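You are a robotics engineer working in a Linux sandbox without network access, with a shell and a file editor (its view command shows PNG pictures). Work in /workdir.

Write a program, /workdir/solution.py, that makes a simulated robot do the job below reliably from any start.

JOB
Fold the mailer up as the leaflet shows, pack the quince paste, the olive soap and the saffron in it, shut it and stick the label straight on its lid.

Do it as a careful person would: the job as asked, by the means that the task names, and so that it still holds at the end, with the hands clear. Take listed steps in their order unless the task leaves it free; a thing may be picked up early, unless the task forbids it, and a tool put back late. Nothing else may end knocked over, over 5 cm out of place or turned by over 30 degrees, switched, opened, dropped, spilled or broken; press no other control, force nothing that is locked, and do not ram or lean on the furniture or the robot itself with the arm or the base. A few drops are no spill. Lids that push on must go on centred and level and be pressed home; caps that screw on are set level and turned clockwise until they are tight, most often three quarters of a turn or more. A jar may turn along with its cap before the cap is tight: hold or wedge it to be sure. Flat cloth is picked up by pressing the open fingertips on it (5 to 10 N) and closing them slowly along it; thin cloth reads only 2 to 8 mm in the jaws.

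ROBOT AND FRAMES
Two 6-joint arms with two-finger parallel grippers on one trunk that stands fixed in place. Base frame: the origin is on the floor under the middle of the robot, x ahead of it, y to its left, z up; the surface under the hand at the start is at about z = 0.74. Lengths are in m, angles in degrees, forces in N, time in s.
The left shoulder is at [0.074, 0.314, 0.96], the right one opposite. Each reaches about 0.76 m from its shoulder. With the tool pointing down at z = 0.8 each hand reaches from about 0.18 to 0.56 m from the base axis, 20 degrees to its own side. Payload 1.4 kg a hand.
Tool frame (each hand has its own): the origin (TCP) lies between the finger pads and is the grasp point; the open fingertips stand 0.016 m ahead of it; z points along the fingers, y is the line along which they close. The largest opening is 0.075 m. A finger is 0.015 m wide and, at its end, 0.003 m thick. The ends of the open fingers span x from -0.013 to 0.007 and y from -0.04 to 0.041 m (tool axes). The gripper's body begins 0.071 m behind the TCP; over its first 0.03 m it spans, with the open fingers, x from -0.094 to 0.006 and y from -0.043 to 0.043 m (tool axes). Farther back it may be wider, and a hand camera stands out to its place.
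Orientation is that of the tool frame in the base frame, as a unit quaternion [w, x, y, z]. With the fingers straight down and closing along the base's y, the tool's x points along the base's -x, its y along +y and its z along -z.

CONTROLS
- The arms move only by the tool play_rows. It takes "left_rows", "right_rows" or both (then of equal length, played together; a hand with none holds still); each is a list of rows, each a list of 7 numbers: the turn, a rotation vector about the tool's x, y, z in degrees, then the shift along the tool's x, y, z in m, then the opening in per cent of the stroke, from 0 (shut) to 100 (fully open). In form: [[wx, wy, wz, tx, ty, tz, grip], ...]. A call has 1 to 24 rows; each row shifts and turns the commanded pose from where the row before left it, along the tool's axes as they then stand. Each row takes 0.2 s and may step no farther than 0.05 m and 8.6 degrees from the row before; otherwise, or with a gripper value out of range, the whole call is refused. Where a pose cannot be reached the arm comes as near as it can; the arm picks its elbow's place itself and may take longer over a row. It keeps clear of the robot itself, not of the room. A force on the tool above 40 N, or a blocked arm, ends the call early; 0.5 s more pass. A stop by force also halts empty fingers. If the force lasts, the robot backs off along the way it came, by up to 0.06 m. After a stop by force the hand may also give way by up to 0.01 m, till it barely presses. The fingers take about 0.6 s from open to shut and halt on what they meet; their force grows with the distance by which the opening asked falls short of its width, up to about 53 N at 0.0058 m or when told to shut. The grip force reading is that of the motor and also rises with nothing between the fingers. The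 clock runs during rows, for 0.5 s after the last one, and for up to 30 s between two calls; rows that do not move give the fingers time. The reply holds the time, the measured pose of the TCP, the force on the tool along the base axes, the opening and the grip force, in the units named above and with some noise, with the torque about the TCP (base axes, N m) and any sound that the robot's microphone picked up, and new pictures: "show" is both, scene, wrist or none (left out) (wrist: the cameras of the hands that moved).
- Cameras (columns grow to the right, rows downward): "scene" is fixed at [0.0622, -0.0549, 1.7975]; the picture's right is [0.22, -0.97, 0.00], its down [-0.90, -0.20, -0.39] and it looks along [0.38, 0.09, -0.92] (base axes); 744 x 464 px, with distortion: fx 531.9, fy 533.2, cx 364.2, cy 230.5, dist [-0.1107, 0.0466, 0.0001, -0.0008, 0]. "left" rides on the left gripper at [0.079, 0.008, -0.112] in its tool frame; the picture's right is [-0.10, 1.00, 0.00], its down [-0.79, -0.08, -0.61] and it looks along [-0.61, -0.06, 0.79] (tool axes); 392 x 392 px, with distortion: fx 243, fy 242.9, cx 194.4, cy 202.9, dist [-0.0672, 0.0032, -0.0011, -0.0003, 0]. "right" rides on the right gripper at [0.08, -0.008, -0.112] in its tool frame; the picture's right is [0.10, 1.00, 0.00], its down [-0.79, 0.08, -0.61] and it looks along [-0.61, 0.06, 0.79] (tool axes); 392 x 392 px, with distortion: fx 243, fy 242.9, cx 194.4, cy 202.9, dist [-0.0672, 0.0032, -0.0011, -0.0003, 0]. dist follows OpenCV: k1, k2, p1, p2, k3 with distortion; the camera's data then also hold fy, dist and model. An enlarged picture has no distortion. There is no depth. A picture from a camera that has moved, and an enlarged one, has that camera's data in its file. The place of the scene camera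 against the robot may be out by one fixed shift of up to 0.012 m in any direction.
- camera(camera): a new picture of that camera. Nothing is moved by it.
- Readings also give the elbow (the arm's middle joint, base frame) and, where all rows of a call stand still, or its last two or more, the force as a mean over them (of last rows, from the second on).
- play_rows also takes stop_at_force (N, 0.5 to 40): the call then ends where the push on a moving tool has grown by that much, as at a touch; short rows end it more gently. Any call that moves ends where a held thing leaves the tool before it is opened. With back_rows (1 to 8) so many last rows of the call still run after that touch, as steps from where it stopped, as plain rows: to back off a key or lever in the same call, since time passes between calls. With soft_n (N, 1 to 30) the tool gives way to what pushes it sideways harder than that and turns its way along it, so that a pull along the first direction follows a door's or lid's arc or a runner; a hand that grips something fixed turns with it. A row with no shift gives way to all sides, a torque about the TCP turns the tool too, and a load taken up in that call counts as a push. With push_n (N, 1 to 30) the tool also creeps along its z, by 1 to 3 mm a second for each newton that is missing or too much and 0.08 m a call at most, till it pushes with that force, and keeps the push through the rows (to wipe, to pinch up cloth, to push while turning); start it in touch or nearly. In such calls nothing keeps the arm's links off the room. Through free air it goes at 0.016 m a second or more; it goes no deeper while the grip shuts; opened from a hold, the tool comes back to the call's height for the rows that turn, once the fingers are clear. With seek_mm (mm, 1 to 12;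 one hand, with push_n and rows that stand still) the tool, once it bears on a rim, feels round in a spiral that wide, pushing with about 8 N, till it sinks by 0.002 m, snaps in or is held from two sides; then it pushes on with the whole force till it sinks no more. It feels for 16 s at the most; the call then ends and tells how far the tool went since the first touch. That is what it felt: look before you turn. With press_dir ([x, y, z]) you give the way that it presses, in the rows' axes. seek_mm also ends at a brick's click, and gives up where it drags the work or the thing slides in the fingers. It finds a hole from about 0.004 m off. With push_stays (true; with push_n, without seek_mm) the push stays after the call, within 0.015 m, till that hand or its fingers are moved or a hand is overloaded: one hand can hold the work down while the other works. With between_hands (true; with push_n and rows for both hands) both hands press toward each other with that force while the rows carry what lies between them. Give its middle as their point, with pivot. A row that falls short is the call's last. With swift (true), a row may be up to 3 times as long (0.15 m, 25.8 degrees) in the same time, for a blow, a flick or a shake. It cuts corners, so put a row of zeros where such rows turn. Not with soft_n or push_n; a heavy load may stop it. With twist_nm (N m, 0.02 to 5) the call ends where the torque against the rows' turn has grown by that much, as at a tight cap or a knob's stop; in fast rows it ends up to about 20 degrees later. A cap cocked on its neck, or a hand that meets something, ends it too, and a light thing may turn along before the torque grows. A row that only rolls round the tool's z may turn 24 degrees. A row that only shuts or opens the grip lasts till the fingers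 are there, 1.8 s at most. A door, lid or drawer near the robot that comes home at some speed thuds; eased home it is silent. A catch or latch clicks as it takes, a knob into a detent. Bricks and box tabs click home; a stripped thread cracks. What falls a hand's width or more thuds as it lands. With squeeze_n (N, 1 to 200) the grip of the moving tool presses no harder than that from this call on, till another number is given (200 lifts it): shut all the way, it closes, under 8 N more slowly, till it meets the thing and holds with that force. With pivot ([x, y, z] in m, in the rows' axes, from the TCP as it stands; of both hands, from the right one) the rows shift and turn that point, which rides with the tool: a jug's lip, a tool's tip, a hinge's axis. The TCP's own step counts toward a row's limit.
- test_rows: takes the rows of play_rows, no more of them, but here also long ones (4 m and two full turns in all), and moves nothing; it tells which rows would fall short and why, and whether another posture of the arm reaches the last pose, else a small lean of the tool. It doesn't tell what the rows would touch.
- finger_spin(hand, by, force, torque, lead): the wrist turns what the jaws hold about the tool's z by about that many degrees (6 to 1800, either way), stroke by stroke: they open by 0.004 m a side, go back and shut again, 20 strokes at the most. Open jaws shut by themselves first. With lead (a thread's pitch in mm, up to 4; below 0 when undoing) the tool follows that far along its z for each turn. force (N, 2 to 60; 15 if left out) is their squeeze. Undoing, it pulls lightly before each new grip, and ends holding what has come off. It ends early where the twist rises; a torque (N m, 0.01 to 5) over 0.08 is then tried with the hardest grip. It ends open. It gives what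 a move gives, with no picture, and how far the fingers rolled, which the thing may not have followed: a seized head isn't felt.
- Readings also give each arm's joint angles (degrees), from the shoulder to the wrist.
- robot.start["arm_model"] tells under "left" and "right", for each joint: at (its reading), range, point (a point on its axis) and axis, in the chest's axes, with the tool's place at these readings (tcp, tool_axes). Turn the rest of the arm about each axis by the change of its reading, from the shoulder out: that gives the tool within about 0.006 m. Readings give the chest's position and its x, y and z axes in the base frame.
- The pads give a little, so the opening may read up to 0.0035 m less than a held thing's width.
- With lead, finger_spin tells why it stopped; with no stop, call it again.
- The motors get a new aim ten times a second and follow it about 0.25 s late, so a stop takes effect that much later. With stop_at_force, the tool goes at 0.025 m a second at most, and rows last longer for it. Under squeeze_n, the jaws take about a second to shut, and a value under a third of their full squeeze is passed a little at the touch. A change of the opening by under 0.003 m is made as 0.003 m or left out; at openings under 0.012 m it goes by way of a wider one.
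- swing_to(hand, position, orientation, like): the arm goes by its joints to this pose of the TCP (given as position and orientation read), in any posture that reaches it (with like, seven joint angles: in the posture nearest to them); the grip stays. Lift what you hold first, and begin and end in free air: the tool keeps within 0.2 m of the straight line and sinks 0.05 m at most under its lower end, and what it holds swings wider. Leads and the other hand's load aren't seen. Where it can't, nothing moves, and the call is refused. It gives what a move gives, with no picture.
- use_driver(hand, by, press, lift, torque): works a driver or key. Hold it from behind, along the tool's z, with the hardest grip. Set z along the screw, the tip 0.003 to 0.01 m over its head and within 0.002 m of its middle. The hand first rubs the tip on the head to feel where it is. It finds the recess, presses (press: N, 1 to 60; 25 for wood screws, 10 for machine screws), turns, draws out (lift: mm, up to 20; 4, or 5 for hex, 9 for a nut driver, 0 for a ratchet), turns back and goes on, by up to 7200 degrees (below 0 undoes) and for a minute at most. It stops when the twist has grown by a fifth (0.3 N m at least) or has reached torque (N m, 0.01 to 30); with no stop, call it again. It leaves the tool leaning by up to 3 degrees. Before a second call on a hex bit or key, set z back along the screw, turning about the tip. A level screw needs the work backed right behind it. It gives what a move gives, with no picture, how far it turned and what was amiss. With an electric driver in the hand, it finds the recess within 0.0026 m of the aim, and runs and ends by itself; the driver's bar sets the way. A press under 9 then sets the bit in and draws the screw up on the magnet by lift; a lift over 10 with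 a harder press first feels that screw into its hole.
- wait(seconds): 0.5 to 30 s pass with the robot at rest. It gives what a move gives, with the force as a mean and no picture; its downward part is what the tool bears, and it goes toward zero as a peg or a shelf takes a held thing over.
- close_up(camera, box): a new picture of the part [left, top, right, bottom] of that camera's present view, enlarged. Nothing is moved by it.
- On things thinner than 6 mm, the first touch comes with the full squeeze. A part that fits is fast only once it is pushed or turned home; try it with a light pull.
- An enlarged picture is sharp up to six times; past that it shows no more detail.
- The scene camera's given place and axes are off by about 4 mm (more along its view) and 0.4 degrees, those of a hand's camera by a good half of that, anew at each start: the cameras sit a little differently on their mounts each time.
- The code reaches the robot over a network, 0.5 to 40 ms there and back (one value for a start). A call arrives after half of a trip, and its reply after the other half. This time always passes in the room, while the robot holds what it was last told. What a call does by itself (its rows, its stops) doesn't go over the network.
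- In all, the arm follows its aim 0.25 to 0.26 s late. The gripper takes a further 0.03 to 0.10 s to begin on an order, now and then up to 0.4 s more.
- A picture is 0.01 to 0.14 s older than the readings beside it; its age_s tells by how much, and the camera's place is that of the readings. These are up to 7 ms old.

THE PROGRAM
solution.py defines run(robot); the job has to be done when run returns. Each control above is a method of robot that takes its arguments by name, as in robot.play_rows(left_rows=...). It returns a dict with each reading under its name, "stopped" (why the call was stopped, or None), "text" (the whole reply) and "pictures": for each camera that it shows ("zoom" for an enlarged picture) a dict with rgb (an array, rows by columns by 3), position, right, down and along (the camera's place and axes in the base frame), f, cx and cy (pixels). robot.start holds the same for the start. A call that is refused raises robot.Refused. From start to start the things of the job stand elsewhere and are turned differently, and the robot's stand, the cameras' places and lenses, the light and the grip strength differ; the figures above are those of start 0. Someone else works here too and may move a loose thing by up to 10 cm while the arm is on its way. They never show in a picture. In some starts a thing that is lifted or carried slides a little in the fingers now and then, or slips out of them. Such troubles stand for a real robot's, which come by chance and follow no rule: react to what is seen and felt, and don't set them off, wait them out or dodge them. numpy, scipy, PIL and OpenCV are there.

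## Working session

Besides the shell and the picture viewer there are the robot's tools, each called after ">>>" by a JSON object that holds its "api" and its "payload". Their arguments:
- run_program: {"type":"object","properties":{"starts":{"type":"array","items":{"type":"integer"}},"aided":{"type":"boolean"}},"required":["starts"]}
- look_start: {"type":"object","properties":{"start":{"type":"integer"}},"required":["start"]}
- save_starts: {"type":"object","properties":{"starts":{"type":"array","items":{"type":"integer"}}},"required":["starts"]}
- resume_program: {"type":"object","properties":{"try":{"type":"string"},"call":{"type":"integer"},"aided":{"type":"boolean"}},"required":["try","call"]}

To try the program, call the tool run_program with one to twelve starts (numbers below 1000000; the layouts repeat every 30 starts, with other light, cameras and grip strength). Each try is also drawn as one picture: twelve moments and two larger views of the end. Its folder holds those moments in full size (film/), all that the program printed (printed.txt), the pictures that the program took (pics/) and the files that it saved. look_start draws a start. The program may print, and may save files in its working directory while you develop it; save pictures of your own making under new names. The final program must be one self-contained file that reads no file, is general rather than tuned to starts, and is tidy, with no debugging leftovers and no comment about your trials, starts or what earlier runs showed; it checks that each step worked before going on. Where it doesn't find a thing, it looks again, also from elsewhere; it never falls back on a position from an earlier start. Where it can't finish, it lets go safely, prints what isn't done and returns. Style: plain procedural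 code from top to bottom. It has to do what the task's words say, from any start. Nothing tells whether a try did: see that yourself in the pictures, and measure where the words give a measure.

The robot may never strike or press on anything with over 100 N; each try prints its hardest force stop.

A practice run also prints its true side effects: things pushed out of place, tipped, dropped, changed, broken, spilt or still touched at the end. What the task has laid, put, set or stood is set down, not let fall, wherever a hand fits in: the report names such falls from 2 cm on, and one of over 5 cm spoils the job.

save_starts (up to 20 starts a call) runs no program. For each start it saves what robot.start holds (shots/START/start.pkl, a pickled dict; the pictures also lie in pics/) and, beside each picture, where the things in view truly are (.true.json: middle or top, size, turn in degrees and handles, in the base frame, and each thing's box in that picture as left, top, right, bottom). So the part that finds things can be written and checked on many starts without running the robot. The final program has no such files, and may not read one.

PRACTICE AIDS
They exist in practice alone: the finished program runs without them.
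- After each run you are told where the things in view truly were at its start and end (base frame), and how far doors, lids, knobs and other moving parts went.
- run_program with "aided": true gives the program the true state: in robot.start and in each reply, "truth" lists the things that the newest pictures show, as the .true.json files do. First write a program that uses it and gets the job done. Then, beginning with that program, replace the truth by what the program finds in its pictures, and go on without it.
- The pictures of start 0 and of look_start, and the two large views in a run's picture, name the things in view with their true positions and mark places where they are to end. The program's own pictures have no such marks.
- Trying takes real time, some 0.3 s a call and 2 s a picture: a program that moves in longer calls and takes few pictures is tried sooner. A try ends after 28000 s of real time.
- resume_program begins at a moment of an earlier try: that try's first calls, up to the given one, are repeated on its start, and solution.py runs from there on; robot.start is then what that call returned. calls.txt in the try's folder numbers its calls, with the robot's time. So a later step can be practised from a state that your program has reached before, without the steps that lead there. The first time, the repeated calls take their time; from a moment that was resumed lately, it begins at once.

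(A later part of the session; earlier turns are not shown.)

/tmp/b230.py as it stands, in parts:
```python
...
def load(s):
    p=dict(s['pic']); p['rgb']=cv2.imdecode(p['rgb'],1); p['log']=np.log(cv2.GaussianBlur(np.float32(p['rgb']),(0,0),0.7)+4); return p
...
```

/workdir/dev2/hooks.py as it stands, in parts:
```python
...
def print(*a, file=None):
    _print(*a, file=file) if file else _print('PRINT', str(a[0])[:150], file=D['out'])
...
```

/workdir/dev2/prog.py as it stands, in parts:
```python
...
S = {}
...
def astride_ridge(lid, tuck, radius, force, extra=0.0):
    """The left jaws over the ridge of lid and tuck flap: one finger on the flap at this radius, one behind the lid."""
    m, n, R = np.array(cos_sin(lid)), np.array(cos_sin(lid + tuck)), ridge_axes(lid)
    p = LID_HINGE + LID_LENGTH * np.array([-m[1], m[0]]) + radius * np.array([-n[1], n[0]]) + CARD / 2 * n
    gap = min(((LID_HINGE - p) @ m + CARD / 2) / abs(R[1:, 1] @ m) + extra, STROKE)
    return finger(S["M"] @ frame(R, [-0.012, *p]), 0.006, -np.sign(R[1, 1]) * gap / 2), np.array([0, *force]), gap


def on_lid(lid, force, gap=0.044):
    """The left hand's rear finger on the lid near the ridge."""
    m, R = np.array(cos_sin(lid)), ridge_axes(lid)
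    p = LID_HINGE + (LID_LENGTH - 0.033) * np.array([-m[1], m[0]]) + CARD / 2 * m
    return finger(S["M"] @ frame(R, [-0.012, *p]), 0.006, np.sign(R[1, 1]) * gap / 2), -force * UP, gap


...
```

```bash
cd /workdir; grep -n "pack(\|stow(\|pick(" runs/121_start254/log.txt | cut -c1-200; sed -n 100,125p runs/121_start254/log.txt | cut -c1-220; ls runs/121_start254/pics | tail -30
```

```text
9:.pick(olive soap,left,180,20,0) @47-63 59s True (569,296,-39.7) in box[-163.8,-211.8,117.0] z0.857 t1
13:.pick(quince paste,left,0,20,0) @90-106 88s True (417,249,-123.7) in box[-5.9,-228.9,33.0] z0.862 t1
77:..pick(olive soap,left,0,28) @785-801 778s True (379,492,31.3) in box[-363.7,-132.9,139.0] z0.861 t0
78:..stow(olive soap,left,0,28,(-0.032, -0.032, -0.032)) @801-823 797s True (410,133,-18.7) in box[-31.3,5.6,89.0] z0.752 t0
79:.pack(olive soap,(-0.032, -0.032, -0.032)) @771-823 797s M(395,105,-107.7) t0 mine[-0.3,0.4,0.1] ba90 fr90 LBE90 LFE90 LI98 LO90 LT81 li-14 RBE90 RFE90 RI95 RO90 RT85 tu14
82:..pick(quince paste,left,0,28) @839-855 824s True (479,488,-96.7) in box[-390.8,-36.6,11.0] z0.855 t1
83:..stow(quince paste,left,0,28,(0.026, 0.026, 0.006)) @855-879 845s True (402,93,161.3) in box[10.5,9.7,-91.0] z0.752 t0
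84:.pack(quince paste,(0.026, 0.026, 0.006)) @823-879 845s M(396,106,-107.7) t0 mine[0.6,-0.0,-0.0] ba90 fr90 LBE90 LFE90 LI98 LO90 LT81 li-14 RBE90 RFE90 RI95 RO90 RT85 tu14
87:..pick(saffron,right,270,15) @887-895 862s False (395,-227,110.3) in box[317.3,101.0,-142.0] z0.748 t0
89:..pick(saffron,right,180,20,0) @902-918 879s True (391,-230,110.3) in box[321.4,98.1,-142.0] z0.859 t1
92:..pick(saffron,right,90,15) @938-954 915s True (374,-213,-162.7) in box[310.5,76.7,-55.0] z0.855 t1
93:..stow(saffron,right,90,15,(0.048, 0.056, 0.044)) @954-978 936s True (380,66,161.3) in box[42.7,-1.9,-91.0] z0.751 t0
94:.pack(saffron,(0.048, 0.056, 0.044)) @879-978 936s M(395,106,-107.7) t0 mine[0.9,0.4,-0.1] ba90 fr90 LBE90 LFE90 LI98 LO90 LT81 li-14 RBE90 RFE90 RI95 RO90 RT85 tu14
.see @996 ls [4.2,3.9,0.7]->[0.1,-0.2,0.3] m0.01 
.push_wing(left) @996-1031 993s M(402,71,-77.7) t0 mine[0.1,-0.2,-0.7] ba90 fr90 LBE90 LFE90 LI98 LO90 LT81 LW100 li-13 RBE90 RFE90 RI95 RO90 RT85 tu7
.see @1034 ls [1.8,1.4,-0.8]->[-0.3,-0.5,-0.0] m0.00 *LW101/100
..see @1047 lrs [-0.3,-0.5,-0.0]->[0.3,-0.0,-0.2] m0.01 
..pinch(left) @1047-1053 1018s M(402,71,-78.7) t0 mine[0.3,-0.0,0.8] ba90 fr90 LBE90 LFE90 LI98 LO90 LT81 LW100 li-13 RBE90 RFE90 RI95 RO90 RT85 tu14
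..carry((410,100,-98.0)) @1053-1055 1022s M(408,104,-97.7) t0 mine[3.0,-1.8,-0.3] ba90 fr90 LBE90 LFE90 LI98 LO90 LT81 LW100 li-13 RBE90 RFE90 RI95 RO90 RT85 tu14
.hand_over(left,(410,100,-98.0)) @1034-1055 1022s M(408,104,-97.7) t0 mine[3.0,-1.8,-0.3] ba90 fr90 LBE90 LFE90 LI98 LO90 LT81 LW100 li-13 RBE90 RFE90 RI95 RO90 RT85 tu14
.see @1058 rs [3.0,-1.8,-0.3]->[0.8,0.6,0.2] m0.01 
.push_wing(right) @1058-1093 1059s M(408,104,-97.7) t0 mine[0.8,0.6,0.2] ba90 fr90 LBE90 LFE90 LI98 LO90 LT81 LW100 li-13 RBE90 RFE90 RI95 RO90 RT85 RW100 tu7
.see @1096 rs [1.4,1.2,0.1]->[0.3,0.7,0.0] m0.01 *RW101/100
== 11 shut_lid @1096 1061s real 1803s cpu 109s
.carry((410,100,-90.0)) @1096-1098 1068s M(409,102,-89.7) t0 mine[0.8,-1.7,-0.1] ba90 fr90 LBE90 LFE90 LI98 LO90 LT81 LW100 li-13 RBE90 RFE90 RI95 RO90 RT85 RW100 tu7
.see @1101 rs [0.8,-1.7,-0.1]->[1.2,0.2,0.1] m0.01 
.bend_tuck() @1101-1109 1084s M(409,102,-89.7) t0 mine[1.2,0.2,0.1] ba91 fr90 LBE90 LFE90 LI98 LO90 LT81 LW100 li-13 RBE90 RFE90 RI95 RO90 RT85 RW100 tu104
.take_over_tuck() @1115-1127 1100s M(409,101,-89.7) t0 mine[0.2,0.2,0.1] ba90 fr90 LBE90 LFE90 LI98 LO90 LT81 LW100 li-9 RBE90 RFE90 RI95 RO90 RT85 RW100 tu108
.lower_lid() @1127-1133 1110s M(427,96,-89.7) t20 mine[-4.8,-17.8,0.1] ba90 fr90 LBE90 LFE90 LI98 LO90 LT81 LW99 li47 RBE90 RFE90 RI95 RO90 RT85 RW100 tu115
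  !! 1143 press_lid:2001 stopped in row 8 (left hand): the arm was blocked; the commanded pose is now the measured one  
.press_lid() @1133-1143 TROUBLE stopped in row 8 (left hand): the arm was blocked; the commanded pose is now the measured one M(464,88,-90.7) t1 mine[-11.8,-55.0,1.1] ba90 fr90 LBE90 LFE90 LI98 LO90 LT81 LW99 li32 RBE90 
FAIL stopped in row 8 (left hand): the arm was blocked; the commanded pose is now the measured one ['shut_lid:2022', 'press_lid:2001', 'go:475', 'drive:2344', 'drive:450'] @1143
PRINT Trouble: stopped in row 8 (left hand): the arm was blocked; the commanded pose is now the measured one.
.withdraw() @1144-1160 1136s M(465,89,-91.7) t0 mine[-9.8,-56.2,2.1] ba90 fr90 LBE90 LFE90 LI98 LO90 LT81 LW99 li30 RBE90 RFE90 RI95 RO90 RT85 RW99 tu68
.see @1172 lrslrs [-9.8,-56.2,2.1]->[0.4,-0.5,0.4] m0.02 *li30/30 *tu70/68 *LW107/99 *RW98/99
..see @1179 lrs [0.4,-0.5,0.4]->[1.0,-0.2,0.4] m0.01 
..pinch(left) @1179-1185 1169s M(471,47,-89.7) t0 mine[-41.0,-6.2,-1.6] ba90 fr91 LBE90 LFE90 LI97 LO90 LT83 LW99 li31 RBE90 RFE90 RI95 RO90 RT85 RW99 tu68
..carry((410,100,-90.0)) @1185-1187 1173s M(422,59,-89.7) t0 mine[-31.0,-3.0,-0.3] ba90 fr89 LBE90 LFE90 LI97 LO90 LT83 LW99 li31 RBE90 RFE90 RI95 RO90 RT85 RW99 tu68
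.hand_over(left,(410,100,-90.0)) @1172-1187 1173s M(422,59,-89.7) t0 mine[-31.0,-3.0,-0.3] ba90 fr89 LBE90 LFE90 LI97 LO90 LT83 LW99 li31 RBE90 RFE90 RI95 RO90 RT85 RW99 tu68
895_left.json
895_left.png
928_left.json
928_left.png
933_zoom.json
933_zoom.png
934_zoom.json
934_zoom.png
939_left.json
939_left.png
940_zoom.json
940_zoom.png
944_right.json
944_right.png
951_zoom.json
951_zoom.png
952_zoom.json
952_zoom.png
960_right.json
960_right.png
985_zoom.json
985_zoom.png
986_zoom.json
986_zoom.png
991_left.json
991_left.png
992_zoom.json
992_zoom.png
996_right.json
996_right.png
```

```bash
cd /workdir
python3 dev2/build.py 'lower_lid()' 121_start254 1127; sed -n 1,60p dev2/build.py
```

```text
"""python3 dev2/build.py            -> the plain program in solution.py (and dev2/prog.py)
python3 dev2/build.py 'code' [RUN N] -> program + hooks; code runs in place of run()'s body (steps(a,b) runs steps)."""
import sys,glob,textwrap
src='\n\n'.join(open(f).read().strip('\n')+'\n' for f in sorted(glob.glob('/workdir/src/[0-9]*.py')))
open('/workdir/dev2/prog.py','w').write(src)
if len(sys.argv)>1:
    if sys.argv[1]=='-': sys.exit()
    src+='\n\n'+open('/workdir/dev2/hooks.py').read()+f'\nRESUME={tuple(sys.argv[2:])!r}\n\ndef experiment():\n'+textwrap.indent(sys.argv[1],'    ')+'\n'
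open('/workdir/solution.py','w').write(src)
```

>>> {"api": "resume_program", "payload": {"try": "121_start254", "call": 1127, "aided": true}}

```text
start 254: the program ran to its end; ended at 1111 s after 8 calls; force stops 0; side effects: parcel lid is still touched; picture: runs/122_start254/film.png
truly, at the start (base frame, m): mailer middle [0.509, 0.035, 0.741], turned -157.0 degrees; quince paste middle [0.426, 0.251, 0.749], turned -124.0 degrees; mailer inside top [0.51, 0.032, 0.743], turned -157.0 degrees; olive soap middle [0.579, 0.296, 0.749], turned -40.0 degrees; saffron middle [0.334, -0.195, 0.748], turned 109.0 degrees; label middle [0.419, -0.346, 0.815], turned -72.0 degrees; mailer right back ear middle [0.437, -0.087, 0.741], turned to 0.0 degrees (shut 90.0, open 0.0); mailer right lid wing middle [0.478, -0.164, 0.741], turned to 0.0 degrees (shut 90.0, open 0.0); mailer right inner wall middle [0.327, -0.041, 0.741], turned to 0.0 degrees (shut 90.0, open 0.0); mailer right wall top middle [0.359, -0.028, 0.741], turned to 0.0 degrees (shut 90.0, open 0.0); label feeder middle [0.458, -0.333, 0.777], turned -72.0 degrees; mailer right outer wall middle [0.392, -0.014, 0.741], turned to -0.0 degrees (shut 90.0, open 0.0); mailer lid middle [0.575, -0.123, 0.741], turned to -0.0 degrees (shut 90.0, open 0.0); mailer back wall middle [0.542, -0.045, 0.741], turned to -0.0 degrees (shut 90.0, open 0.0); mailer right front ear middle [0.371, 0.069, 0.741], turned to -0.0 degrees (shut 90.0, open 0.0); mailer tuck flap middle [0.607, -0.197, 0.741], turned to -0.0 degrees (shut 90.0, open 0.0)
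truly, at the end (base frame, m): mailer middle [0.42, 0.099, 0.741], turned -89.0 degrees; quince paste middle [0.432, 0.097, 0.752], turned 179.0 degrees; mailer inside top [0.424, 0.099, 0.743], turned -89.0 degrees; olive soap middle [0.428, 0.144, 0.752], turned -2.0 degrees; saffron middle [0.418, 0.054, 0.751], turned 179.0 degrees; label middle [0.419, -0.346, 0.815], turned -72.0 degrees; mailer lid middle [0.42, 0.099, 0.804], turned to 91.4 degrees (shut 90.0, open 0.0); mailer front wall middle [0.366, 0.098, 0.774], turned to 89.2 degrees (shut 90.0, open 0.0); mailer tuck flap middle [0.369, 0.098, 0.773], turned to 88.2 degrees (shut 90.0, open 0.0); mailer left wall top middle [0.418, 0.189, 0.807], turned to 81.4 degrees (shut 90.0, open 0.0); mailer left front ear middle [0.388, 0.188, 0.773], turned to 89.5 degrees (shut 90.0, open 0.0); mailer left inner wall middle [0.418, 0.185, 0.776], turned to 97.9 degrees (shut 90.0, open 0.0); mailer left outer wall middle [0.418, 0.192, 0.774], turned to 89.6 degrees (shut 90.0, open 0.0); mailer back wall middle [0.473, 0.1, 0.774], turned to 91.2 degrees (shut 90.0, open 0.0); mailer right lid wing middle [0.423, 0.021, 0.781], turned to 99.4 degrees (shut 90.0, open 0.0); mailer right wall top middle [0.422, 0.009, 0.807], turned to 84.8 degrees (shut 90.0, open 0.0)
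truly, parts that move: mailer right back ear turns from 90 (shut) to 0 (open) degrees: 0 at the start, -74.7 to 157.6 on the way, 89.5 at the end; mailer right lid wing turns from 90 (shut) to 0 (open) degrees: 0 at the start, -1.5 to 172 on the way, 99.4 at the end; mailer right inner wall turns from 90 (shut) to 0 (open) degrees: 0 at the start, 0 to 110 on the way, 94.7 at the end; mailer right wall top turns from 90 (shut) to 0 (open) degrees: 0 at the start, 0 to 99.2 on the way, 84.8 at the end; mailer right outer wall turns from 90 (shut) to 0 (open) degrees: -0 at the start, -0 to 90.4 on the way, 89.6 at the end; mailer lid turns from 90 (shut) to 0 (open) degrees: -0 at the start, -30.9 to 91.4 on the way, 91.4 at the end; mailer back wall turns from 90 (shut) to 0 (open) degrees: -0 at the start, -0.1 to 160.1 on the way, 91.2 at the end; mailer right front ear turns from 90 (shut) to 0 (open) degrees: -0 at the start, -38.2 to 142.7 on the way, 89.5 at the end
```

```bash
cd /workdir; /tmp/g 122_start254 1100 1150 's/ ba[0-9]+ fr/ fr/; s/ LBE.*LW/ LW/; s/ RBE.*RW/ RW/'; python3 - <<'E'
import sys; sys.path.insert(0,'dev2')
import numpy as np, pickle
from prog import *
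S['M']=np.eye(4)
for k in ((-17,110,.047,(0,0),.008),(-10,114,.047,(0,0),.002),(0,114,.047,(0,0)),(12,114,.047,(0,0)),(25,114,.047,(0,0)),(38,114,.047,(0,0)),(50,114,.047,(0,0)),(56,114,.046,(0,0)),(63,114,.044,(0,0))):
    T,f,g=astride_ridge(*k); print(k[0], np.round(T[:3,3]*1000), round(g*1000,1), np.round(T[:3,1],2), np.round(T[:3,2],2))
for l in (72,80,90):
    T,f,g=on_lid(l,0); print(l, np.round(T[:3,3]*1000), round(g*1000,1), np.round(T[:3,1],2), np.round(T[:3,2],2))
E
cat src/8_run.py
```

```text
1129 lower_lid:1990 |l p[-8,-14,109] e[-1,4,4] F[0,-1,5] g51 |M(413,99,-89.7) t0 fr90 LW99 li42 RW100 tu115
1131 lower_lid:1990 |l p[-7,-18,85] e[0,3,2] F[0,-3,6] g54/3 |M(420,98,-88.7) t0 fr90 LW99 li64 RW100 tu108
1133 lower_lid:1994 |l p[-5,-23,91] e[3,17,18] F[0,0,1] g43 |M(415,98,-88.7) t0 fr90 LW99 li71 RW99 tu104
  !! 1133 lower_lid:1994 stopped in row 8 (left hand): the held thing left the tool; the commanded pose is now the measured one  
1135 lower_lid:1994 |l p[-11,-38,71] e[-4,2,-2] F[-1,-3,5] g43 |M(413,100,-88.7) t0 fr89 LW99 li91 RW99 tu88
-17 [ -8.  64. 164.] 54.6 [ 0.    0.99 -0.17] [ 0.7  -0.12 -0.7 ]
-10 [ -8.  49. 159.] 47.1 [ 0.    0.99 -0.15] [ 0.7  -0.11 -0.7 ]
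0 [ -8.  32. 153.] 45.4 [ 0.    0.99 -0.12] [ 0.7  -0.09 -0.7 ]
12 [ -8.  15. 145.] 46.2 [ 0.    1.   -0.01] [ 0.71 -0.01 -0.71]
25 [ -8.   0. 132.] 47.6 [0.   0.99 0.1 ] [ 0.71  0.07 -0.71]
38 [ -8. -12. 117.] 49.2 [0.   0.97 0.25] [ 0.7   0.18 -0.7 ]
50 [ -8. -19. 101.] 51.0 [-0.    0.93  0.37] [ 0.68  0.27 -0.68]
56 [ -8. -21.  93.] 52.3 [-0.    0.92  0.4 ] [ 0.68  0.29 -0.68]
63 [ -8. -21.  83.] 54.7 [0.   0.92 0.4 ] [ 0.68  0.3  -0.68]
72 [ -8. -37.  88.] 44.0 [0.   0.98 0.19] [ 0.7   0.14 -0.7 ]
80 [ -8. -39.  83.] 44.0 [0. 1. 0.] [ 0.71  0.   -0.71]
90 [ -8. -40.  73.] 44.0 [ 0.    1.   -0.09] [ 0.71 -0.06 -0.71]
# ---------------------------------------------------------------- the job

STEPS = [(survey, "find the mailer"),
         (clear_table, "clear the place of work"),
         (lay_out, "lay the blank out"),
         (lift_flaps, "break the first creases"),
         (fold_back_wall, "fold the back wall"),
         (fold_front_wall, "fold the front wall"),
         (turn_to_robot, "turn the mailer"),
         (fold_right_side, "fold the right side"),
         (fold_left_side, "fold the left side"),
         (pack_cartons, "pack the cartons"),
         (fold_wings, "fold the wings"),
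         (shut_lid, "shut the lid"),
         (stick_label, "stick the label on")]


def retreat(hand):
    """Brings a hand up over the mailer's height and out to its own side."""
    T = aimed(hand)
    spot = np.clip(T[:2, 3], (0.27, -0.4), (0.42, 0.5))
    highs = [frame(P[:3, :3], [*spot, TABLE + height])
             for height in (0.27, 0.23, 0.19) for P in (T, standby(hand), parked(hand))]
    fly(hand, [high for high in highs if best_joints(hand, high)[1] < 1][:1] + [parked(hand)], hold=1)


def withdraw():
    """Takes all force off, lets go of everything and brings the hands well clear of the mailer."""
    if S["load"]:
        put_back(S["load"])
    for hand in sorted(HANDS, key=lambda hand: bool(S["held"]) and hand == S["held"][0]):
        T, gap = pose(hand), min(opening(hand) + 0.014, STROKE)
        start_afresh(hand)
        for move in (lambda: settle(hand), lambda: go(hand, T, gap=gap, hold=2, squeeze_n=200),
                     lambda: go(hand, backed(T, 0.06), step=0.015), lambda: retreat(hand)):
            try:
                move()
            except Trouble as trouble:
                print(f"The {hand} hand is hindered: {trouble}.")
    S.update(held=None, load=None)


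def take_stock():
    """Looks afresh at a mailer that is partly folded."""
    if S["angles"]:
        stand_by()
        see({name: S["angles"][name] for name in loose_creases()})


def attempt(step, tries=3):
    """Runs a step, and again from where things stand if it fails; tells whether it is done."""
    for again in range(tries):
        try:
            if again:
                take_stock()
            step()
            return True
        except Trouble as trouble:
            print(f"Trouble: {trouble}.")
            withdraw()
    return False


def run(robot):
    begin(robot)
    for k, (step, _) in enumerate(STEPS):
        if not attempt(step):
            print(f"Not done: {', '.join(name for _, name in STEPS[k:])}.")
            return
    print("The mailer is folded, packed, shut and labelled.")
```

```bash
cd /workdir; python3 dev2/build.py 'S["M"] = S["M"] @ shift([0,0,-0.004])
lower_lid()' 121_start254 1127
```

```text
(no output)
```

>>> {"api": "resume_program", "payload": {"try": "121_start254", "call": 1127, "aided": true}}

```text
start 254: the program ran to its end; ended at 1112 s after 8 calls; force stops 0; side effects: parcel lid is still touched; picture: runs/123_start254/film.png
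truly, at the start (base frame, m): mailer middle [0.509, 0.035, 0.741], turned -157.0 degrees; quince paste middle [0.426, 0.251, 0.749], turned -124.0 degrees; mailer inside top [0.51, 0.032, 0.743], turned -157.0 degrees; olive soap middle [0.579, 0.296, 0.749], turned -40.0 degrees; saffron middle [0.334, -0.195, 0.748], turned 109.0 degrees; label middle [0.419, -0.346, 0.815], turned -72.0 degrees; mailer right back ear middle [0.437, -0.087, 0.741], turned to 0.0 degrees (shut 90.0, open 0.0); mailer right lid wing middle [0.478, -0.164, 0.741], turned to 0.0 degrees (shut 90.0, open 0.0); mailer right inner wall middle [0.327, -0.041, 0.741], turned to 0.0 degrees (shut 90.0, open 0.0); mailer right wall top middle [0.359, -0.028, 0.741], turned to 0.0 degrees (shut 90.0, open 0.0); label feeder middle [0.458, -0.333, 0.777], turned -72.0 degrees; mailer right outer wall middle [0.392, -0.014, 0.741], turned to -0.0 degrees (shut 90.0, open 0.0); mailer lid middle [0.575, -0.123, 0.741], turned to -0.0 degrees (shut 90.0, open 0.0); mailer back wall middle [0.542, -0.045, 0.741], turned to -0.0 degrees (shut 90.0, open 0.0); mailer right front ear middle [0.371, 0.069, 0.741], turned to -0.0 degrees (shut 90.0, open 0.0); mailer tuck flap middle [0.607, -0.197, 0.741], turned to -0.0 degrees (shut 90.0, open 0.0)
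truly, at the end (base frame, m): label middle [0.419, -0.346, 0.815], turned -72.0 degrees; mailer lid middle [0.421, 0.1, 0.804], turned to 91.5 degrees (shut 90.0, open 0.0); mailer front wall middle [0.366, 0.1, 0.774], turned to 89.2 degrees (shut 90.0, open 0.0); mailer tuck flap middle [0.369, 0.1, 0.773], turned to 88.1 degrees (shut 90.0, open 0.0); mailer left wall top middle [0.42, 0.19, 0.807], turned to 81.4 degrees (shut 90.0, open 0.0); mailer left lid wing middle [0.422, 0.178, 0.781], turned to 99.3 degrees (shut 90.0, open 0.0); mailer left inner wall middle [0.42, 0.186, 0.776], turned to 97.9 degrees (shut 90.0, open 0.0); mailer back wall middle [0.474, 0.1, 0.774], turned to 91.0 degrees (shut 90.0, open 0.0); mailer right lid wing middle [0.422, 0.022, 0.781], turned to 99.4 degrees (shut 90.0, open 0.0); mailer right wall top middle [0.421, 0.01, 0.807], turned to 84.8 degrees (shut 90.0, open 0.0); mailer right inner wall middle [0.421, 0.014, 0.775], turned to 94.6 degrees (shut 90.0, open 0.0); mailer right outer wall middle [0.421, 0.007, 0.774], turned to 89.6 degrees (shut 90.0, open 0.0); label feeder middle [0.458, -0.333, 0.777], turned -72.0 degrees
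truly, parts that move: mailer right back ear turns from 90 (shut) to 0 (open) degrees: 0 at the start, 0 to 0 on the way, 0 at the end; mailer right lid wing turns from 90 (shut) to 0 (open) degrees: 0 at the start, 0 to 99.6 on the way, 99.4 at the end; mailer right inner wall turns from 90 (shut) to 0 (open) degrees: 0 at the start, 0 to 94.6 on the way, 94.6 at the end; mailer right wall top turns from 90 (shut) to 0 (open) degrees: 0 at the start, 0 to 84.8 on the way, 84.8 at the end; mailer right outer wall turns from 90 (shut) to 0 (open) degrees: -0 at the start, -0 to 89.6 on the way, 89.6 at the end; mailer lid turns from 90 (shut) to 0 (open) degrees: -0 at the start, -8.7 to 91.5 on the way, 91.5 at the end; mailer back wall turns from 90 (shut) to 0 (open) degrees: -0 at the start, -0 to 91.2 on the way, 91 at the end; mailer right front ear turns from 90 (shut) to 0 (open) degrees: -0 at the start, -0 to -0 on the way, -0 at the end
```

```bash
cd /workdir; cat > /tmp/l <<'E'
#!/bin/bash
r=$(ls -d /workdir/runs/* | tail -1); /tmp/g $(basename $r) ${1:-0} ${2:-99999} 's/ ba[0-9]+ fr/ fr/; s/ LBE.*LW/ LW/; s/ RBE.*RW/ RW/; s/; the commanded pose is now the measured one//'
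E
chmod +x /tmp/l; /tmp/l
```

```text
1129 lower_lid:1990 |l p[-7,-16,109] e[1,2,4] F[-1,-2,4] g49/5 |M(416,99,-89.7) t0 fr90 LW99 li49 RW100 tu111
1131 lower_lid:1990 |l p[-7,-17,86] e[1,4,3] F[0,-3,6] g54 |M(422,99,-89.7) t0 fr90 LW99 li68 RW99 tu105
1133 lower_lid:1994 |l p[-10,-35,84] e[-2,5,11] F[0,0,2] g42 |M(414,101,-89.7) t0 fr90 LW99 li81 RW99 tu98
  !! 1133 lower_lid:1994 stopped in row 6 (left hand): the held thing left the tool  
1135 lower_lid:1994 |l p[-9,-38,75] e[-2,3,3] F[-2,-1,7] g45 |M(413,101,-89.7) t0 fr89 LW99 li92 RW99 tu88
```

```bash
cd /workdir; python3 dev2/build.py 'global astride_ridge
_a = astride_ridge
def astride_ridge(lid, tuck, radius, force, extra=0.0):
    T, f, g = _a(lid, tuck, radius + 0.004, force, extra)
    return T, f, g - 0.003
lower_lid()' 121_start254 1127
```

```text
(no output)
```

>>> {"api": "resume_program", "payload": {"try": "121_start254", "call": 1127, "aided": true}}

```text
start 254: the program ran to its end; ended at 1111 s after 8 calls; force stops 0; side effects: parcel lid is still touched; picture: runs/124_start254/film.png
truly, at the start (base frame, m): mailer middle [0.509, 0.035, 0.741], turned -157.0 degrees; quince paste middle [0.426, 0.251, 0.749], turned -124.0 degrees; mailer inside top [0.51, 0.032, 0.743], turned -157.0 degrees; olive soap middle [0.579, 0.296, 0.749], turned -40.0 degrees; saffron middle [0.334, -0.195, 0.748], turned 109.0 degrees; label middle [0.419, -0.346, 0.815], turned -72.0 degrees; mailer right back ear middle [0.437, -0.087, 0.741], turned to 0.0 degrees (shut 90.0, open 0.0); mailer right lid wing middle [0.478, -0.164, 0.741], turned to 0.0 degrees (shut 90.0, open 0.0); mailer right inner wall middle [0.327, -0.041, 0.741], turned to 0.0 degrees (shut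 90.0, open 0.0); mailer right wall top middle [0.359, -0.028, 0.741], turned to 0.0 degrees (shut 90.0, open 0.0); label feeder middle [0.458, -0.333, 0.777], turned -72.0 degrees; mailer right outer wall middle [0.392, -0.014, 0.741], turned to -0.0 degrees (shut 90.0, open 0.0); mailer lid middle [0.575, -0.123, 0.741], turned to -0.0 degrees (shut 90.0, open 0.0); mailer back wall middle [0.542, -0.045, 0.741], turned to -0.0 degrees (shut 90.0, open 0.0); mailer right front ear middle [0.371, 0.069, 0.741], turned to -0.0 degrees (shut 90.0, open 0.0); mailer tuck flap middle [0.607, -0.197, 0.741], turned to -0.0 degrees (shut 90.0, open 0.0)
truly, at the end (base frame, m): label middle [0.419, -0.346, 0.815], turned -72.0 degrees; mailer lid middle [0.416, 0.1, 0.804], turned to 91.4 degrees (shut 90.0, open 0.0); mailer tuck flap middle [0.364, 0.099, 0.773], turned to 88.2 degrees (shut 90.0, open 0.0); mailer front wall middle [0.361, 0.099, 0.774], turned to 89.2 degrees (shut 90.0, open 0.0); mailer left wall top middle [0.413, 0.19, 0.807], turned to 81.4 degrees (shut 90.0, open 0.0); mailer left lid wing middle [0.415, 0.178, 0.781], turned to 99.3 degrees (shut 90.0, open 0.0); mailer left inner wall middle [0.413, 0.187, 0.776], turned to 97.9 degrees (shut 90.0, open 0.0); mailer left outer wall middle [0.413, 0.194, 0.774], turned to 89.6 degrees (shut 90.0, open 0.0); mailer back wall middle [0.469, 0.102, 0.774], turned to 91.2 degrees (shut 90.0, open 0.0); mailer right lid wing middle [0.419, 0.022, 0.781], turned to 99.4 degrees (shut 90.0, open 0.0); mailer right wall top middle [0.418, 0.01, 0.807], turned to 84.7 degrees (shut 90.0, open 0.0); mailer right inner wall middle [0.418, 0.014, 0.775], turned to 94.6 degrees (shut 90.0, open 0.0);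 mailer right outer wall middle [0.418, 0.007, 0.774], turned to 89.6 degrees (shut 90.0, open 0.0); label feeder middle [0.458, -0.333, 0.777], turned -72.0 degrees
truly, parts that move: mailer right back ear turns from 90 (shut) to 0 (open) degrees: 0 at the start, 0 to 0 on the way, 0 at the end; mailer right lid wing turns from 90 (shut) to 0 (open) degrees: 0 at the start, 0 to 99.6 on the way, 99.4 at the end; mailer right inner wall turns from 90 (shut) to 0 (open) degrees: 0 at the start, 0 to 94.6 on the way, 94.6 at the end; mailer right wall top turns from 90 (shut) to 0 (open) degrees: 0 at the start, 0 to 84.8 on the way, 84.7 at the end; mailer right outer wall turns from 90 (shut) to 0 (open) degrees: -0 at the start, -0 to 89.6 on the way, 89.6 at the end; mailer lid turns from 90 (shut) to 0 (open) degrees: -0 at the start, -8.7 to 91.4 on the way, 91.4 at the end; mailer back wall turns from 90 (shut) to 0 (open) degrees: -0 at the start, -0 to 91.2 on the way, 91.2 at the end; mailer right front ear turns from 90 (shut) to 0 (open) degrees: -0 at the start, -0 to -0 on the way, -0 at the end
```

```bash
/tmp/l
```

```text
1129 lower_lid:1990 |l p[-7,-16,103] e[0,3,5] F[1,2,3] g52 |M(414,99,-88.7) t0 fr90 LW99 li48 RW100 tu115
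1131 lower_lid:1990 |l p[-6,-16,84] e[2,3,4] F[-1,-3,7] g56/3 |M(418,98,-88.7) t0 fr90 LW99 li62 RW99 tu112
1133 lower_lid:1994 |l p[-7,-29,85] e[0,12,13] F[0,0,0] g43 |M(413,99,-88.7) t0 fr90 LW99 li78 RW99 tu100
  !! 1133 lower_lid:1994 stopped in row 9 (left hand): the held thing left the tool  
1135 lower_lid:1994 |l p[-11,-39,71] e[-3,2,-1] F[-1,-3,5] g43 |M(409,101,-87.7) t0 fr89 LW99 li91 RW99 tu88
```

```bash
cd /workdir; python3 dev2/build.py 'global astride_ridge
_a = astride_ridge
def astride_ridge(lid, tuck, radius, force, extra=0.0):
    T, f, g = _a(lid, tuck, radius, force, extra)
    return T, f, g - 0.004 * (lid > 30)
lower_lid()' 121_start254 1127
```

```text
(no output)
```

>>> {"api": "resume_program", "payload": {"try": "121_start254", "call": 1127, "aided": true}}

```text
start 254: the program ran to its end; ended at 1110 s after 6 calls; force stops 0; side effects: parcel lid is still touched; picture: runs/125_start254/film.png
truly, at the start (base frame, m): mailer middle [0.509, 0.035, 0.741], turned -157.0 degrees; quince paste middle [0.426, 0.251, 0.749], turned -124.0 degrees; mailer inside top [0.51, 0.032, 0.743], turned -157.0 degrees; olive soap middle [0.579, 0.296, 0.749], turned -40.0 degrees; saffron middle [0.334, -0.195, 0.748], turned 109.0 degrees; label middle [0.419, -0.346, 0.815], turned -72.0 degrees; mailer right back ear middle [0.437, -0.087, 0.741], turned to 0.0 degrees (shut 90.0, open 0.0); mailer right lid wing middle [0.478, -0.164, 0.741], turned to 0.0 degrees (shut 90.0, open 0.0); mailer right inner wall middle [0.327, -0.041, 0.741], turned to 0.0 degrees (shut 90.0, open 0.0); mailer right wall top middle [0.359, -0.028, 0.741], turned to 0.0 degrees (shut 90.0, open 0.0); label feeder middle [0.458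, -0.333, 0.777], turned -72.0 degrees; mailer right outer wall middle [0.392, -0.014, 0.741], turned to -0.0 degrees (shut 90.0, open 0.0); mailer lid middle [0.575, -0.123, 0.741], turned to -0.0 degrees (shut 90.0, open 0.0); mailer back wall middle [0.542, -0.045, 0.741], turned to -0.0 degrees (shut 90.0, open 0.0); mailer right front ear middle [0.371, 0.069, 0.741], turned to -0.0 degrees (shut 90.0, open 0.0); mailer tuck flap middle [0.607, -0.197, 0.741], turned to -0.0 degrees (shut 90.0, open 0.0)
truly, at the end (base frame, m): label middle [0.419, -0.346, 0.815], turned -72.0 degrees; mailer lid middle [0.419, 0.1, 0.804], turned to 91.4 degrees (shut 90.0, open 0.0); mailer tuck flap middle [0.367, 0.098, 0.773], turned to 88.2 degrees (shut 90.0, open 0.0); mailer front wall middle [0.364, 0.098, 0.774], turned to 89.2 degrees (shut 90.0, open 0.0); mailer left wall top middle [0.415, 0.19, 0.807], turned to 81.4 degrees (shut 90.0, open 0.0); mailer left lid wing middle [0.416, 0.178, 0.781], turned to 99.3 degrees (shut 90.0, open 0.0); mailer left inner wall middle [0.415, 0.187, 0.776], turned to 97.9 degrees (shut 90.0, open 0.0); mailer left outer wall middle [0.414, 0.194, 0.774], turned to 89.6 degrees (shut 90.0, open 0.0); mailer back wall middle [0.472, 0.102, 0.774], turned to 91.2 degrees (shut 90.0, open 0.0); mailer right lid wing middle [0.423, 0.022, 0.781], turned to 99.4 degrees (shut 90.0, open 0.0); mailer right wall top middle [0.422, 0.01, 0.807], turned to 84.8 degrees (shut 90.0, open 0.0); mailer right inner wall middle [0.422, 0.014, 0.775], turned to 94.7 degrees (shut 90.0, open 0.0); mailer right outer wall middle [0.422, 0.007, 0.774], turned to 89.6 degrees (shut 90.0, open 0.0); label feeder middle [0.458, -0.333, 0.777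], turned -72.0 degrees
truly, parts that move: mailer right back ear turns from 90 (shut) to 0 (open) degrees: 0 at the start, 0 to 0 on the way, 0 at the end; mailer right lid wing turns from 90 (shut) to 0 (open) degrees: 0 at the start, 0 to 99.6 on the way, 99.4 at the end; mailer right inner wall turns from 90 (shut) to 0 (open) degrees: 0 at the start, 0 to 94.7 on the way, 94.7 at the end; mailer right wall top turns from 90 (shut) to 0 (open) degrees: 0 at the start, 0 to 84.8 on the way, 84.8 at the end; mailer right outer wall turns from 90 (shut) to 0 (open) degrees: -0 at the start, -0 to 89.6 on the way, 89.6 at the end; mailer lid turns from 90 (shut) to 0 (open) degrees: -0 at the start, -8.7 to 91.4 on the way, 91.4 at the end; mailer back wall turns from 90 (shut) to 0 (open) degrees: -0 at the start, -0 to 91.2 on the way, 91.2 at the end; mailer right front ear turns from 90 (shut) to 0 (open) degrees: -0 at the start, -0 to -0 on the way, -0 at the end
```

```bash
/tmp/l
```

```text
1129 lower_lid:1990 |l p[-7,-15,109] e[1,3,5] F[0,1,5] g46 |M(414,99,-88.7) t0 fr90 LW99 li46 RW100 tu115
1131 lower_lid:1990 |l p[-7,-19,84] e[1,2,0] F[0,-2,5] g50/4 |M(422,98,-88.7) t0 fr90 LW99 li68 RW99 tu105
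1133 lower_lid:1994 |l p[-10,-37,71] e[-3,4,-2] F[-1,-4,6] g45 |M(411,101,-87.7) t0 fr89 LW99 li91 RW99 tu88
```

```bash
cd /workdir; grep -n "PANELS" -A28 src/1_geometry.py | head -70; grep -n "def leaning" -A10 src/*.py; grep -n "def let_go" -B32 -A45 src/6_fold.py
```

```text
158:PANELS = mailer_panels()
159-
160-
161-def panel_frames(angles):
162-    """Where the flat blank's frame lies for each panel, in the mailer's frame, with the creases at these angles."""
163-    frames = {"base": np.eye(4)}
164:    for name, (parent, point, axis, _) in PANELS.items():
165-        if parent:
166-            frames[name] = frames[parent] @ hinge(point, axis, angles.get(name, 0.0))
167-    return frames
168-
169-
170-def border(outline, step):
171-    """Points along an outline, with their outward normals."""
172-    outline = np.c_[outline, np.zeros(len(outline))]
173-    points, normals = [], []
174-    for a, b in zip(outline, np.roll(outline, -1, 0)):
175-        n = max(1, round(np.linalg.norm(b - a) / step))
176-        points += [a + t * (b - a) for t in (np.arange(n) + 0.5) / n]
177-        normals += [np.cross(unit(b - a), UP)] * n
178-    return np.array(points), np.array(normals)
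179-
180-
181-def within(name, point):
182:    return cv2.pointPolygonTest(np.float32(PANELS[name][3]), (float(point[0]), float(point[1])), False) >= 0
183-
184-
185-def cut_edge():
186-    """Points on the upper side of the flat blank's cut edge, with their outward normals."""
187:    points, normals = map(np.vstack, zip(*(border(panel[3], 0.005) for panel in PANELS.values())))
188:    free = [not any(within(name, p + d * n) for name in PANELS for d in (0.001, 0.005))
189-            for p, n in zip(points, normals)]
190-    return points[free] + CARD / 2 * UP, normals[free]
191-
192-
193-OUTLINE, OUTWARD = cut_edge()
194-
195-
196-def blank_mask(yaw, half, cell):
197-    """The flat blank on a square grid whose columns run along x and rows along y."""
198-    n = round(half / cell)
199-    mask = np.zeros((2 * n + 1, 2 * n + 1), np.uint8)
200:    for panel in PANELS.values():
201-        outline = np.array(panel[3]) @ rot(UP, yaw)[:2, :2].T / cell + n
202-        cv2.fillPoly(mask, [np.int32(np.round(outline * 16))], 1, shift=4)
203-    return mask
204-
205-
src/6_fold.py:323:def leaning(s, outward, back, camera):
src/6_fold.py-324-    """Tool axes for the mailer's side s: the hand leans outward and to the back; camera is that one's bearing."""
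src/6_fold.py-325-    mirror = np.array([s, 1, 1])
src/6_fold.py-326-    return tool_axes(-mirror * [*np.tan(np.radians([outward, back])), 1], mirror * (rot(UP, camera) @ X))
src/6_fold.py-327-
src/6_fold.py-328-
src/6_fold.py-329-def push_ear(hand, wall):
src/6_fold.py-330-    """Bends an ear far in, so that it springs back to square."""
src/6_fold.py-331-    s, name = SIGN[hand], f"{hand} {wall} ear"
src/6_fold.py-332-    if wall == "back":
src/6_fold.py-333-        spot, last = (0.124 * s, 0.071), 152 if S["latched"] else 164  # till a side holds the wall, it gives way
265-    """Takes hold of the front wall, which the hand will keep at the angle `wall` once the mailer is set down."""
266-    s = SIGN[hand]
267-
268-    def grip(angle):
269-        on_blank = frame(tool_axes([-s * lean, 1, 0], s * X), [s * x, -0.054 - height, 0])
270-        return panel_frames({"front": angle})["front"] @ on_blank
271-    loose = grip(S["angles"]["front"])
272-    fly(hand, shifted(S["M"] @ loose, [0, -0.007, 0.06]), gap=0.034)
273-    go(hand, S["M"] @ loose, step=0.015)
274-    go(hand, S["M"] @ loose, gap=0.0, squeeze_n=200, hold=1)
275-    require(opening(hand) > 0.001, "the front wall is not between the fingers")
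276-    S["held"], S["angles"]["front"] = (hand, loose, grip(wall)), wall
277-
278-
279-def follow():
280-    """Takes the mailer's pose from the hand that holds it."""
281-    hand, _, firm = S["held"]
282-    T = pose(hand)
283-    yaw = yaw_of(T @ np.linalg.inv(firm))
284-    S["M"] = level(*(T[:3, 3] - rot(UP, yaw) @ firm[:3, 3])[:2], yaw)
285-
286-
287-def carry(goal, rise=0.01):
288-    """Carries the mailer just clear of the table and holds it down at the goal."""
289-    hand, loose, firm = S["held"]
290-    way = [raised(M @ loose, rise) for M in [S["M"], *between(S["M"], goal, 8)]]
291-    down = [raised(goal @ loose, 0.004), goal @ loose, *((goal @ firm, -force * UP) for force in (1, 4, 8))]
292-    go(hand, [aimed(hand), *way, *down], step=0.015, turn=6, hold=1)
293-    require(opening(hand) > 0.001, "the mailer has left the fingers")
294-    follow()
295-
296-
297:def let_go():
298-    hand, _, firm = S["held"]
299-    go(hand, S["M"] @ firm)
300-    go(hand, aimed(hand), gap=0.019, hold=1)
301-    go(hand, backed(aimed(hand), 0.06), step=0.025)
302-    S["held"] = None
303-
304-
305-def hand_over(hand, goal, **grip):
306-    """Lets the mailer go, looks where it stands, takes it with this hand and sets it down at the goal."""
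307-    if S["held"]:
308-        let_go()
309-    stand_by()
310-    see()
311-    pinch(hand, **grip)
312-    carry(goal)
313-
314-
315-def turn_to_robot():
316-    pass_the_lid()
317-    pinch("left", 0.045, 0.35)
318-    carry(level(0.42, 0.15, -98))
319-
320-
321-# ---------------------------------------------------------------- the ears and the side walls
322-
323-def leaning(s, outward, back, camera):
324-    """Tool axes for the mailer's side s: the hand leans outward and to the back; camera is that one's bearing."""
325-    mirror = np.array([s, 1, 1])
326-    return tool_axes(-mirror * [*np.tan(np.radians([outward, back])), 1], mirror * (rot(UP, camera) @ X))
327-
328-
329-def push_ear(hand, wall):
330-    """Bends an ear far in, so that it springs back to square."""
331-    s, name = SIGN[hand], f"{hand} {wall} ear"
332-    if wall == "back":
333-        spot, last = (0.124 * s, 0.071), 152 if S["latched"] else 164  # till a side holds the wall, it gives way
334-        keys = [(-58, 0, 50, -5, 272), (-40, 0, 50, -5, 272), (20, 2, 52, -10, 260), (45, 2.3, 48, -30, 250),
335-                (65, 2.5, 45, -38, 250), (100, 2.6, 38, -48, 250), (125, 2.7, 36, -50, 258), (last, 2.8, 30, -50, 268)]
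336-    else:
337-        spot = 0.125 * s, -0.087
338-        keys = [(*key, 34, -7, 330) for key in ((-50, 0), (-32, 0), (20, 2), (65, 2.3), (110, 2.3), (150, 2.3))]
339-    back = [keys[-1], *((angle, 0, *attitude) for angle, _, *attitude in keys[-2::-1] if angle > 60)]
340-    way = sweep(name, spot, keys, lambda *attitude: leaning(s, *attitude))
341-    fly(hand, shifted(backed(way[0][0], 0.035), [0.01 * s, 0, 0.03]), gap=0.0)
342-    go(hand, way[0][0], step=0.02)
```

```bash
cd /workdir; sed -n 128,158p src/1_geometry.py; python3 - <<'E'
import pickle, numpy as np, sys
sys.path.insert(0,'dev2')
np.set_printoptions(precision=1,suppress=True,linewidth=200)
for r in ('121_start254','122_start254'):
    L=pickle.load(open(f'runs/{r}/log.pkl','rb'))
    for e in L:
        if 1127<=e['n']<=1133: print(r,e['n'],e['q']['left']-e['aim']['left'],e['q']['left'],e['F']['left'],{k:v for k,v in e['angles'].items() if k in('lid','tuck','back','left wing','right wing')})
E
grep -n "^11[23][0-9]" runs/121_start254/calls.txt | cut -c1-250 | sed -n 7,16p
```

```text
CARTONS = ("olive soap", "quince paste", "saffron")


def mailer_panels():
    """For each panel its parent, a point on its crease, the crease's axis and its outline in the flat blank."""
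    def mirrored(half):
        return half + [(-x, y) for x, y in half[::-1]]
    panels = {
        "base": (None, None, None, mirrored([(.0932, -.054), (.0932, .054)])),
        "front": ("base", -.054 * Y, -X,
                  mirrored([(.004, -.1085), (.009, -.1122), (.0107, -.1183), (.09, -.1183), (.09, -.054)])),
        "back": ("base", .054 * Y, X, mirrored([(.09, .054), (.09, .119)])),
        "lid": ("back", .119 * Y, X, mirrored([(.0824, .119), (.0824, .2237)])),
        "tuck": ("lid", .2237 * Y, X,
                 mirrored([(.0772, .2237), (.0772, .2605), (.074, .2716), (.0658, .2795), (.0547, .2826)]))}
    ear = [(.09, .0575), (.135, .0575), (.139, .0614), (.139, .1013), (.1144, .1155), (.09, .117)]
    wing = [(.0824, .1215), (.0946, .1234), (.107, .13), (.119, .141), (.129, .153), (.1377, .1657), (.1377, .1973),
            (.0824, .2167)]
    outer = [(.0932, -.054), (.0985, -.0555), (.158, -.0555), (.158, .0555), (.0985, .0555), (.0932, .054)]
    top = [(.158, -.0515), (.1652, -.0512), (.1652, .0512), (.158, .0515)]
    inner = [(.1652, -.0512), (.227, -.048), (.227, .048), (.1652, .0512)]
    for side, s in SIGN.items():
        for name, parent, x, outline in (
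                ("front ear", "front", .0897, [(x, -y) for x, y in ear[::-1]]), ("back ear", "back", .0897, ear),
                ("wing", "lid", .082, wing), ("outer", "base", .0932, outer), ("top", f"{side} outer", .1582, top),
                ("inner", f"{side} top", .1652, inner)):
            panels[f"{side} {name}"] = (parent, s * x * X, -s * Y, [(s * x, y) for x, y in outline[::s]])
    return panels


PANELS = mailer_panels()
121_start254 1127 [ 0.   0.1  0.3 -0.1 -0.2  0.5] [ 11.9  43.3  65.9  68.4  44.5 -72.2] [1.5, -0.4, 4.0] {'back': 89.7, 'right wing': 99.6, 'lid': -8.7, 'tuck': 108.2, 'left wing': 99.5}
121_start254 1129 [-0.1 -0.7 -0.1  0.   0.3  0.1] [ 19.2   9.5 134.7   0.7  56.2 -67.4] [1.3, 1.1, 4.2] {'back': 91.2, 'right wing': 99.6, 'lid': 42.1, 'tuck': 115.1, 'left wing': 99.4}
121_start254 1131 [-0.2 -1.  -0.6 -3.3  0.5 -0.2] [ 20.4  11.5 139.9 -13.7  58.8 -67.6] [-2.1, 1.6, 9.5] {'back': 90.1, 'right wing': 99.5, 'lid': 43.6, 'tuck': 115.2, 'left wing': 99.3}
121_start254 1133 [-1.1 -2.8 -3.4 -8.8  2.2 -2.5] [ 14.7  22.4 114.5  17.   48.2 -69.7] [-1.6, 3.6, 14.4] {'back': 89.9, 'right wing': 99.5, 'lid': 47.3, 'tuck': 115.2, 'left wing': 99.3}
122_start254 1129 [-0.  -0.5 -0.4  0.1  0.6  0.2] [ 19.3   9.7 134.4   0.8  56.5 -67.3] [-1.4, 0.2, 5.0] {'back': 91.2, 'right wing': 99.6, 'lid': 42.3, 'tuck': 115.1, 'left wing': 99.4}
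122_start254 1131 [ 0.  -0.1  0.  -0.8  0.3  0.2] [ 20.6  12.4 140.5 -11.2  58.6 -67.2] [-2.5, -0.1, 5.7] {'back': 91.2, 'right wing': 99.5, 'lid': 63.7, 'tuck': 107.7, 'left wing': 99.3}
122_start254 1133 [  1.   -6.6   6.2 -10.6   3.1  -0.5] [ 16.8  18.6 124.1  15.2  49.1 -67.7] [-0.4, -0.1, 0.7] {'back': 91.0, 'right wing': 99.4, 'lid': 71.1, 'tuck': 103.6, 'left wing': 99.3}
1126:1126 1094.6 s test_rows
1127:1127 1099.9 s play_rows
1128:1128 1099.9 s test_rows
1129:1129 1105.9 s play_rows
1130:1130 1105.9 s test_rows
1131:1131 1107.6 s play_rows
1132:1132 1107.6 s test_rows
1133:1133 1110.3 s play_rows
1134:1134 1110.3 s test_rows
1135:1135 1112.2 s play_rows
```

```bash
cd /workdir; python3 dev2/build.py 'keys = [(-10, 114, 0.047, (0.5, -4.8), 0.002), (0, 114, 0.047, (0.6, -4.6)), (12, 114, 0.047, (0.6, -4.5)),
        (25, 114, 0.047, (1, -4.5)), (38, 114, 0.047, (1.2, -4.2)), (50, 114, 0.047, (1.5, -4)),
        (56, 114, 0.046, (1.5, -4)), (63, 114, 0.044, (1.5, -4.2))]
go("left", [astride_ridge(*k) for k in keys[:5]], step=0.005)
go("left", [astride_ridge(40, 114, 0.064, (1.2, -3), -0.003)], step=0.005, hold=2)
go("left", [astride_ridge(*k) for k in keys[5:]], step=0.005, hold=1)
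go("left", [on_lid(72, 4.5)], step=0.004)
' 121_start254 1127
```

```text
(no output)
```

>>> {"api": "resume_program", "payload": {"try": "121_start254", "call": 1127, "aided": true}}

```text
start 254: the program ran to its end; ended at 1110 s after 8 calls; force stops 0; side effects: parcel lid is still touched; parcel flap is still touched; picture: runs/126_start254/film.png
truly, at the start (base frame, m): mailer middle [0.509, 0.035, 0.741], turned -157.0 degrees; quince paste middle [0.426, 0.251, 0.749], turned -124.0 degrees; mailer inside top [0.51, 0.032, 0.743], turned -157.0 degrees; olive soap middle [0.579, 0.296, 0.749], turned -40.0 degrees; saffron middle [0.334, -0.195, 0.748], turned 109.0 degrees; label middle [0.419, -0.346, 0.815], turned -72.0 degrees; mailer right back ear middle [0.437, -0.087, 0.741], turned to 0.0 degrees (shut 90.0, open 0.0); mailer right lid wing middle [0.478, -0.164, 0.741], turned to 0.0 degrees (shut 90.0, open 0.0); mailer right inner wall middle [0.327, -0.041, 0.741], turned to 0.0 degrees (shut 90.0, open 0.0); mailer right wall top middle [0.359, -0.028, 0.741], turned to 0.0 degrees (shut 90.0, open 0.0); label feeder middle [0.458, -0.333, 0.777], turned -72.0 degrees; mailer right outer wall middle [0.392, -0.014, 0.741], turned to -0.0 degrees (shut 90.0, open 0.0); mailer lid middle [0.575, -0.123, 0.741], turned to -0.0 degrees (shut 90.0, open 0.0); mailer back wall middle [0.542, -0.045, 0.741], turned to -0.0 degrees (shut 90.0, open 0.0); mailer right front ear middle [0.371, 0.069, 0.741], turned to -0.0 degrees (shut 90.0, open 0.0); mailer tuck flap middle [0.607, -0.197, 0.741], turned to -0.0 degrees (shut 90.0, open 0.0)
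truly, at the end (base frame, m): mailer middle [0.411, 0.097, 0.741], turned -90.0 degrees; quince paste middle [0.421, 0.096, 0.752], turned 178.0 degrees; mailer inside top [0.415, 0.097, 0.743], turned -90.0 degrees; olive soap middle [0.418, 0.142, 0.752], turned -4.0 degrees; saffron middle [0.407, 0.053, 0.751], turned 179.0 degrees; label middle [0.419, -0.346, 0.815], turned -72.0 degrees; mailer tuck flap middle [0.402, 0.097, 0.88], turned to 115.2 degrees (shut 90.0, open 0.0); mailer lid middle [0.443, 0.097, 0.854], turned to 22.7 degrees (shut 90.0, open 0.0); mailer left lid wing middle [0.42, 0.175, 0.845], turned to 99.3 degrees (shut 90.0, open 0.0); mailer left wall top middle [0.41, 0.187, 0.807], turned to 81.4 degrees (shut 90.0, open 0.0); mailer right lid wing middle [0.421, 0.019, 0.845], turned to 99.5 degrees (shut 90.0, open 0.0); mailer back wall middle [0.464, 0.098, 0.774], turned to 91.2 degrees (shut 90.0, open 0.0); mailer front wall middle [0.357, 0.097, 0.774], turned to 89.9 degrees (shut 90.0, open 0.0); mailer left inner wall middle [0.41, 0.184, 0.776], turned to 97.9 degrees (shut 90.0, open 0.0); mailer left outer wall middle [0.41, 0.191, 0.774], turned to 89.6 degrees (shut 90.0, open 0.0); mailer right wall top middle [0.412, 0.007, 0.807], turned to 84.8 degrees (shut 90.0, open 0.0)
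truly, parts that move: mailer right back ear turns from 90 (shut) to 0 (open) degrees: 0 at the start, 0 to 0 on the way, 0 at the end; mailer right lid wing turns from 90 (shut) to 0 (open) degrees: 0 at the start, 0 to 99.6 on the way, 99.5 at the end; mailer right inner wall turns from 90 (shut) to 0 (open) degrees: 0 at the start, 0 to 0 on the way, 0 at the end; mailer right wall top turns from 90 (shut) to 0 (open) degrees: 0 at the start, 0 to 84.8 on the way, 84.8 at the end; mailer right outer wall turns from 90 (shut) to 0 (open) degrees: -0 at the start, -0 to -0 on the way, -0 at the end; mailer lid turns from 90 (shut) to 0 (open) degrees: -0 at the start, -8.7 to 31.8 on the way, 22.7 at the end; mailer back wall turns from 90 (shut) to 0 (open) degrees: -0 at the start, -0 to 91.2 on the way, 91.2 at the end; mailer right front ear turns from 90 (shut) to 0 (open) degrees: -0 at the start, -0 to -0 on the way, -0 at the end
```

```bash
/tmp/l
```

```text
1129 1105s :0 |l p[-10,-10,123] e[-2,2,6] F[-2,0,8] g48/4 |M(409,101,-89.7) t0 fr90 LW99 li32 RW100 tu115
1131 1106s :0 |l p[-7,-3,105] e[0,11,4] F[-1,-1,5] g64 |M(410,101,-89.7) t0 fr90 LW99 li27 RW100 tu107
1133 1108s :0 |l p[-5,-5,99] e[3,16,16] F[-2,-2,11] g56/9 |M(407,98,-88.7) t0 fr90 LW99 li32 RW100 tu115
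1135 1110s :0 |l p[-6,-3,106] e[2,34,17] F[1,0,5] g56/54 |M(404,98,-89.7) t0 fr90 LW99 li23 RW100 tu115
```

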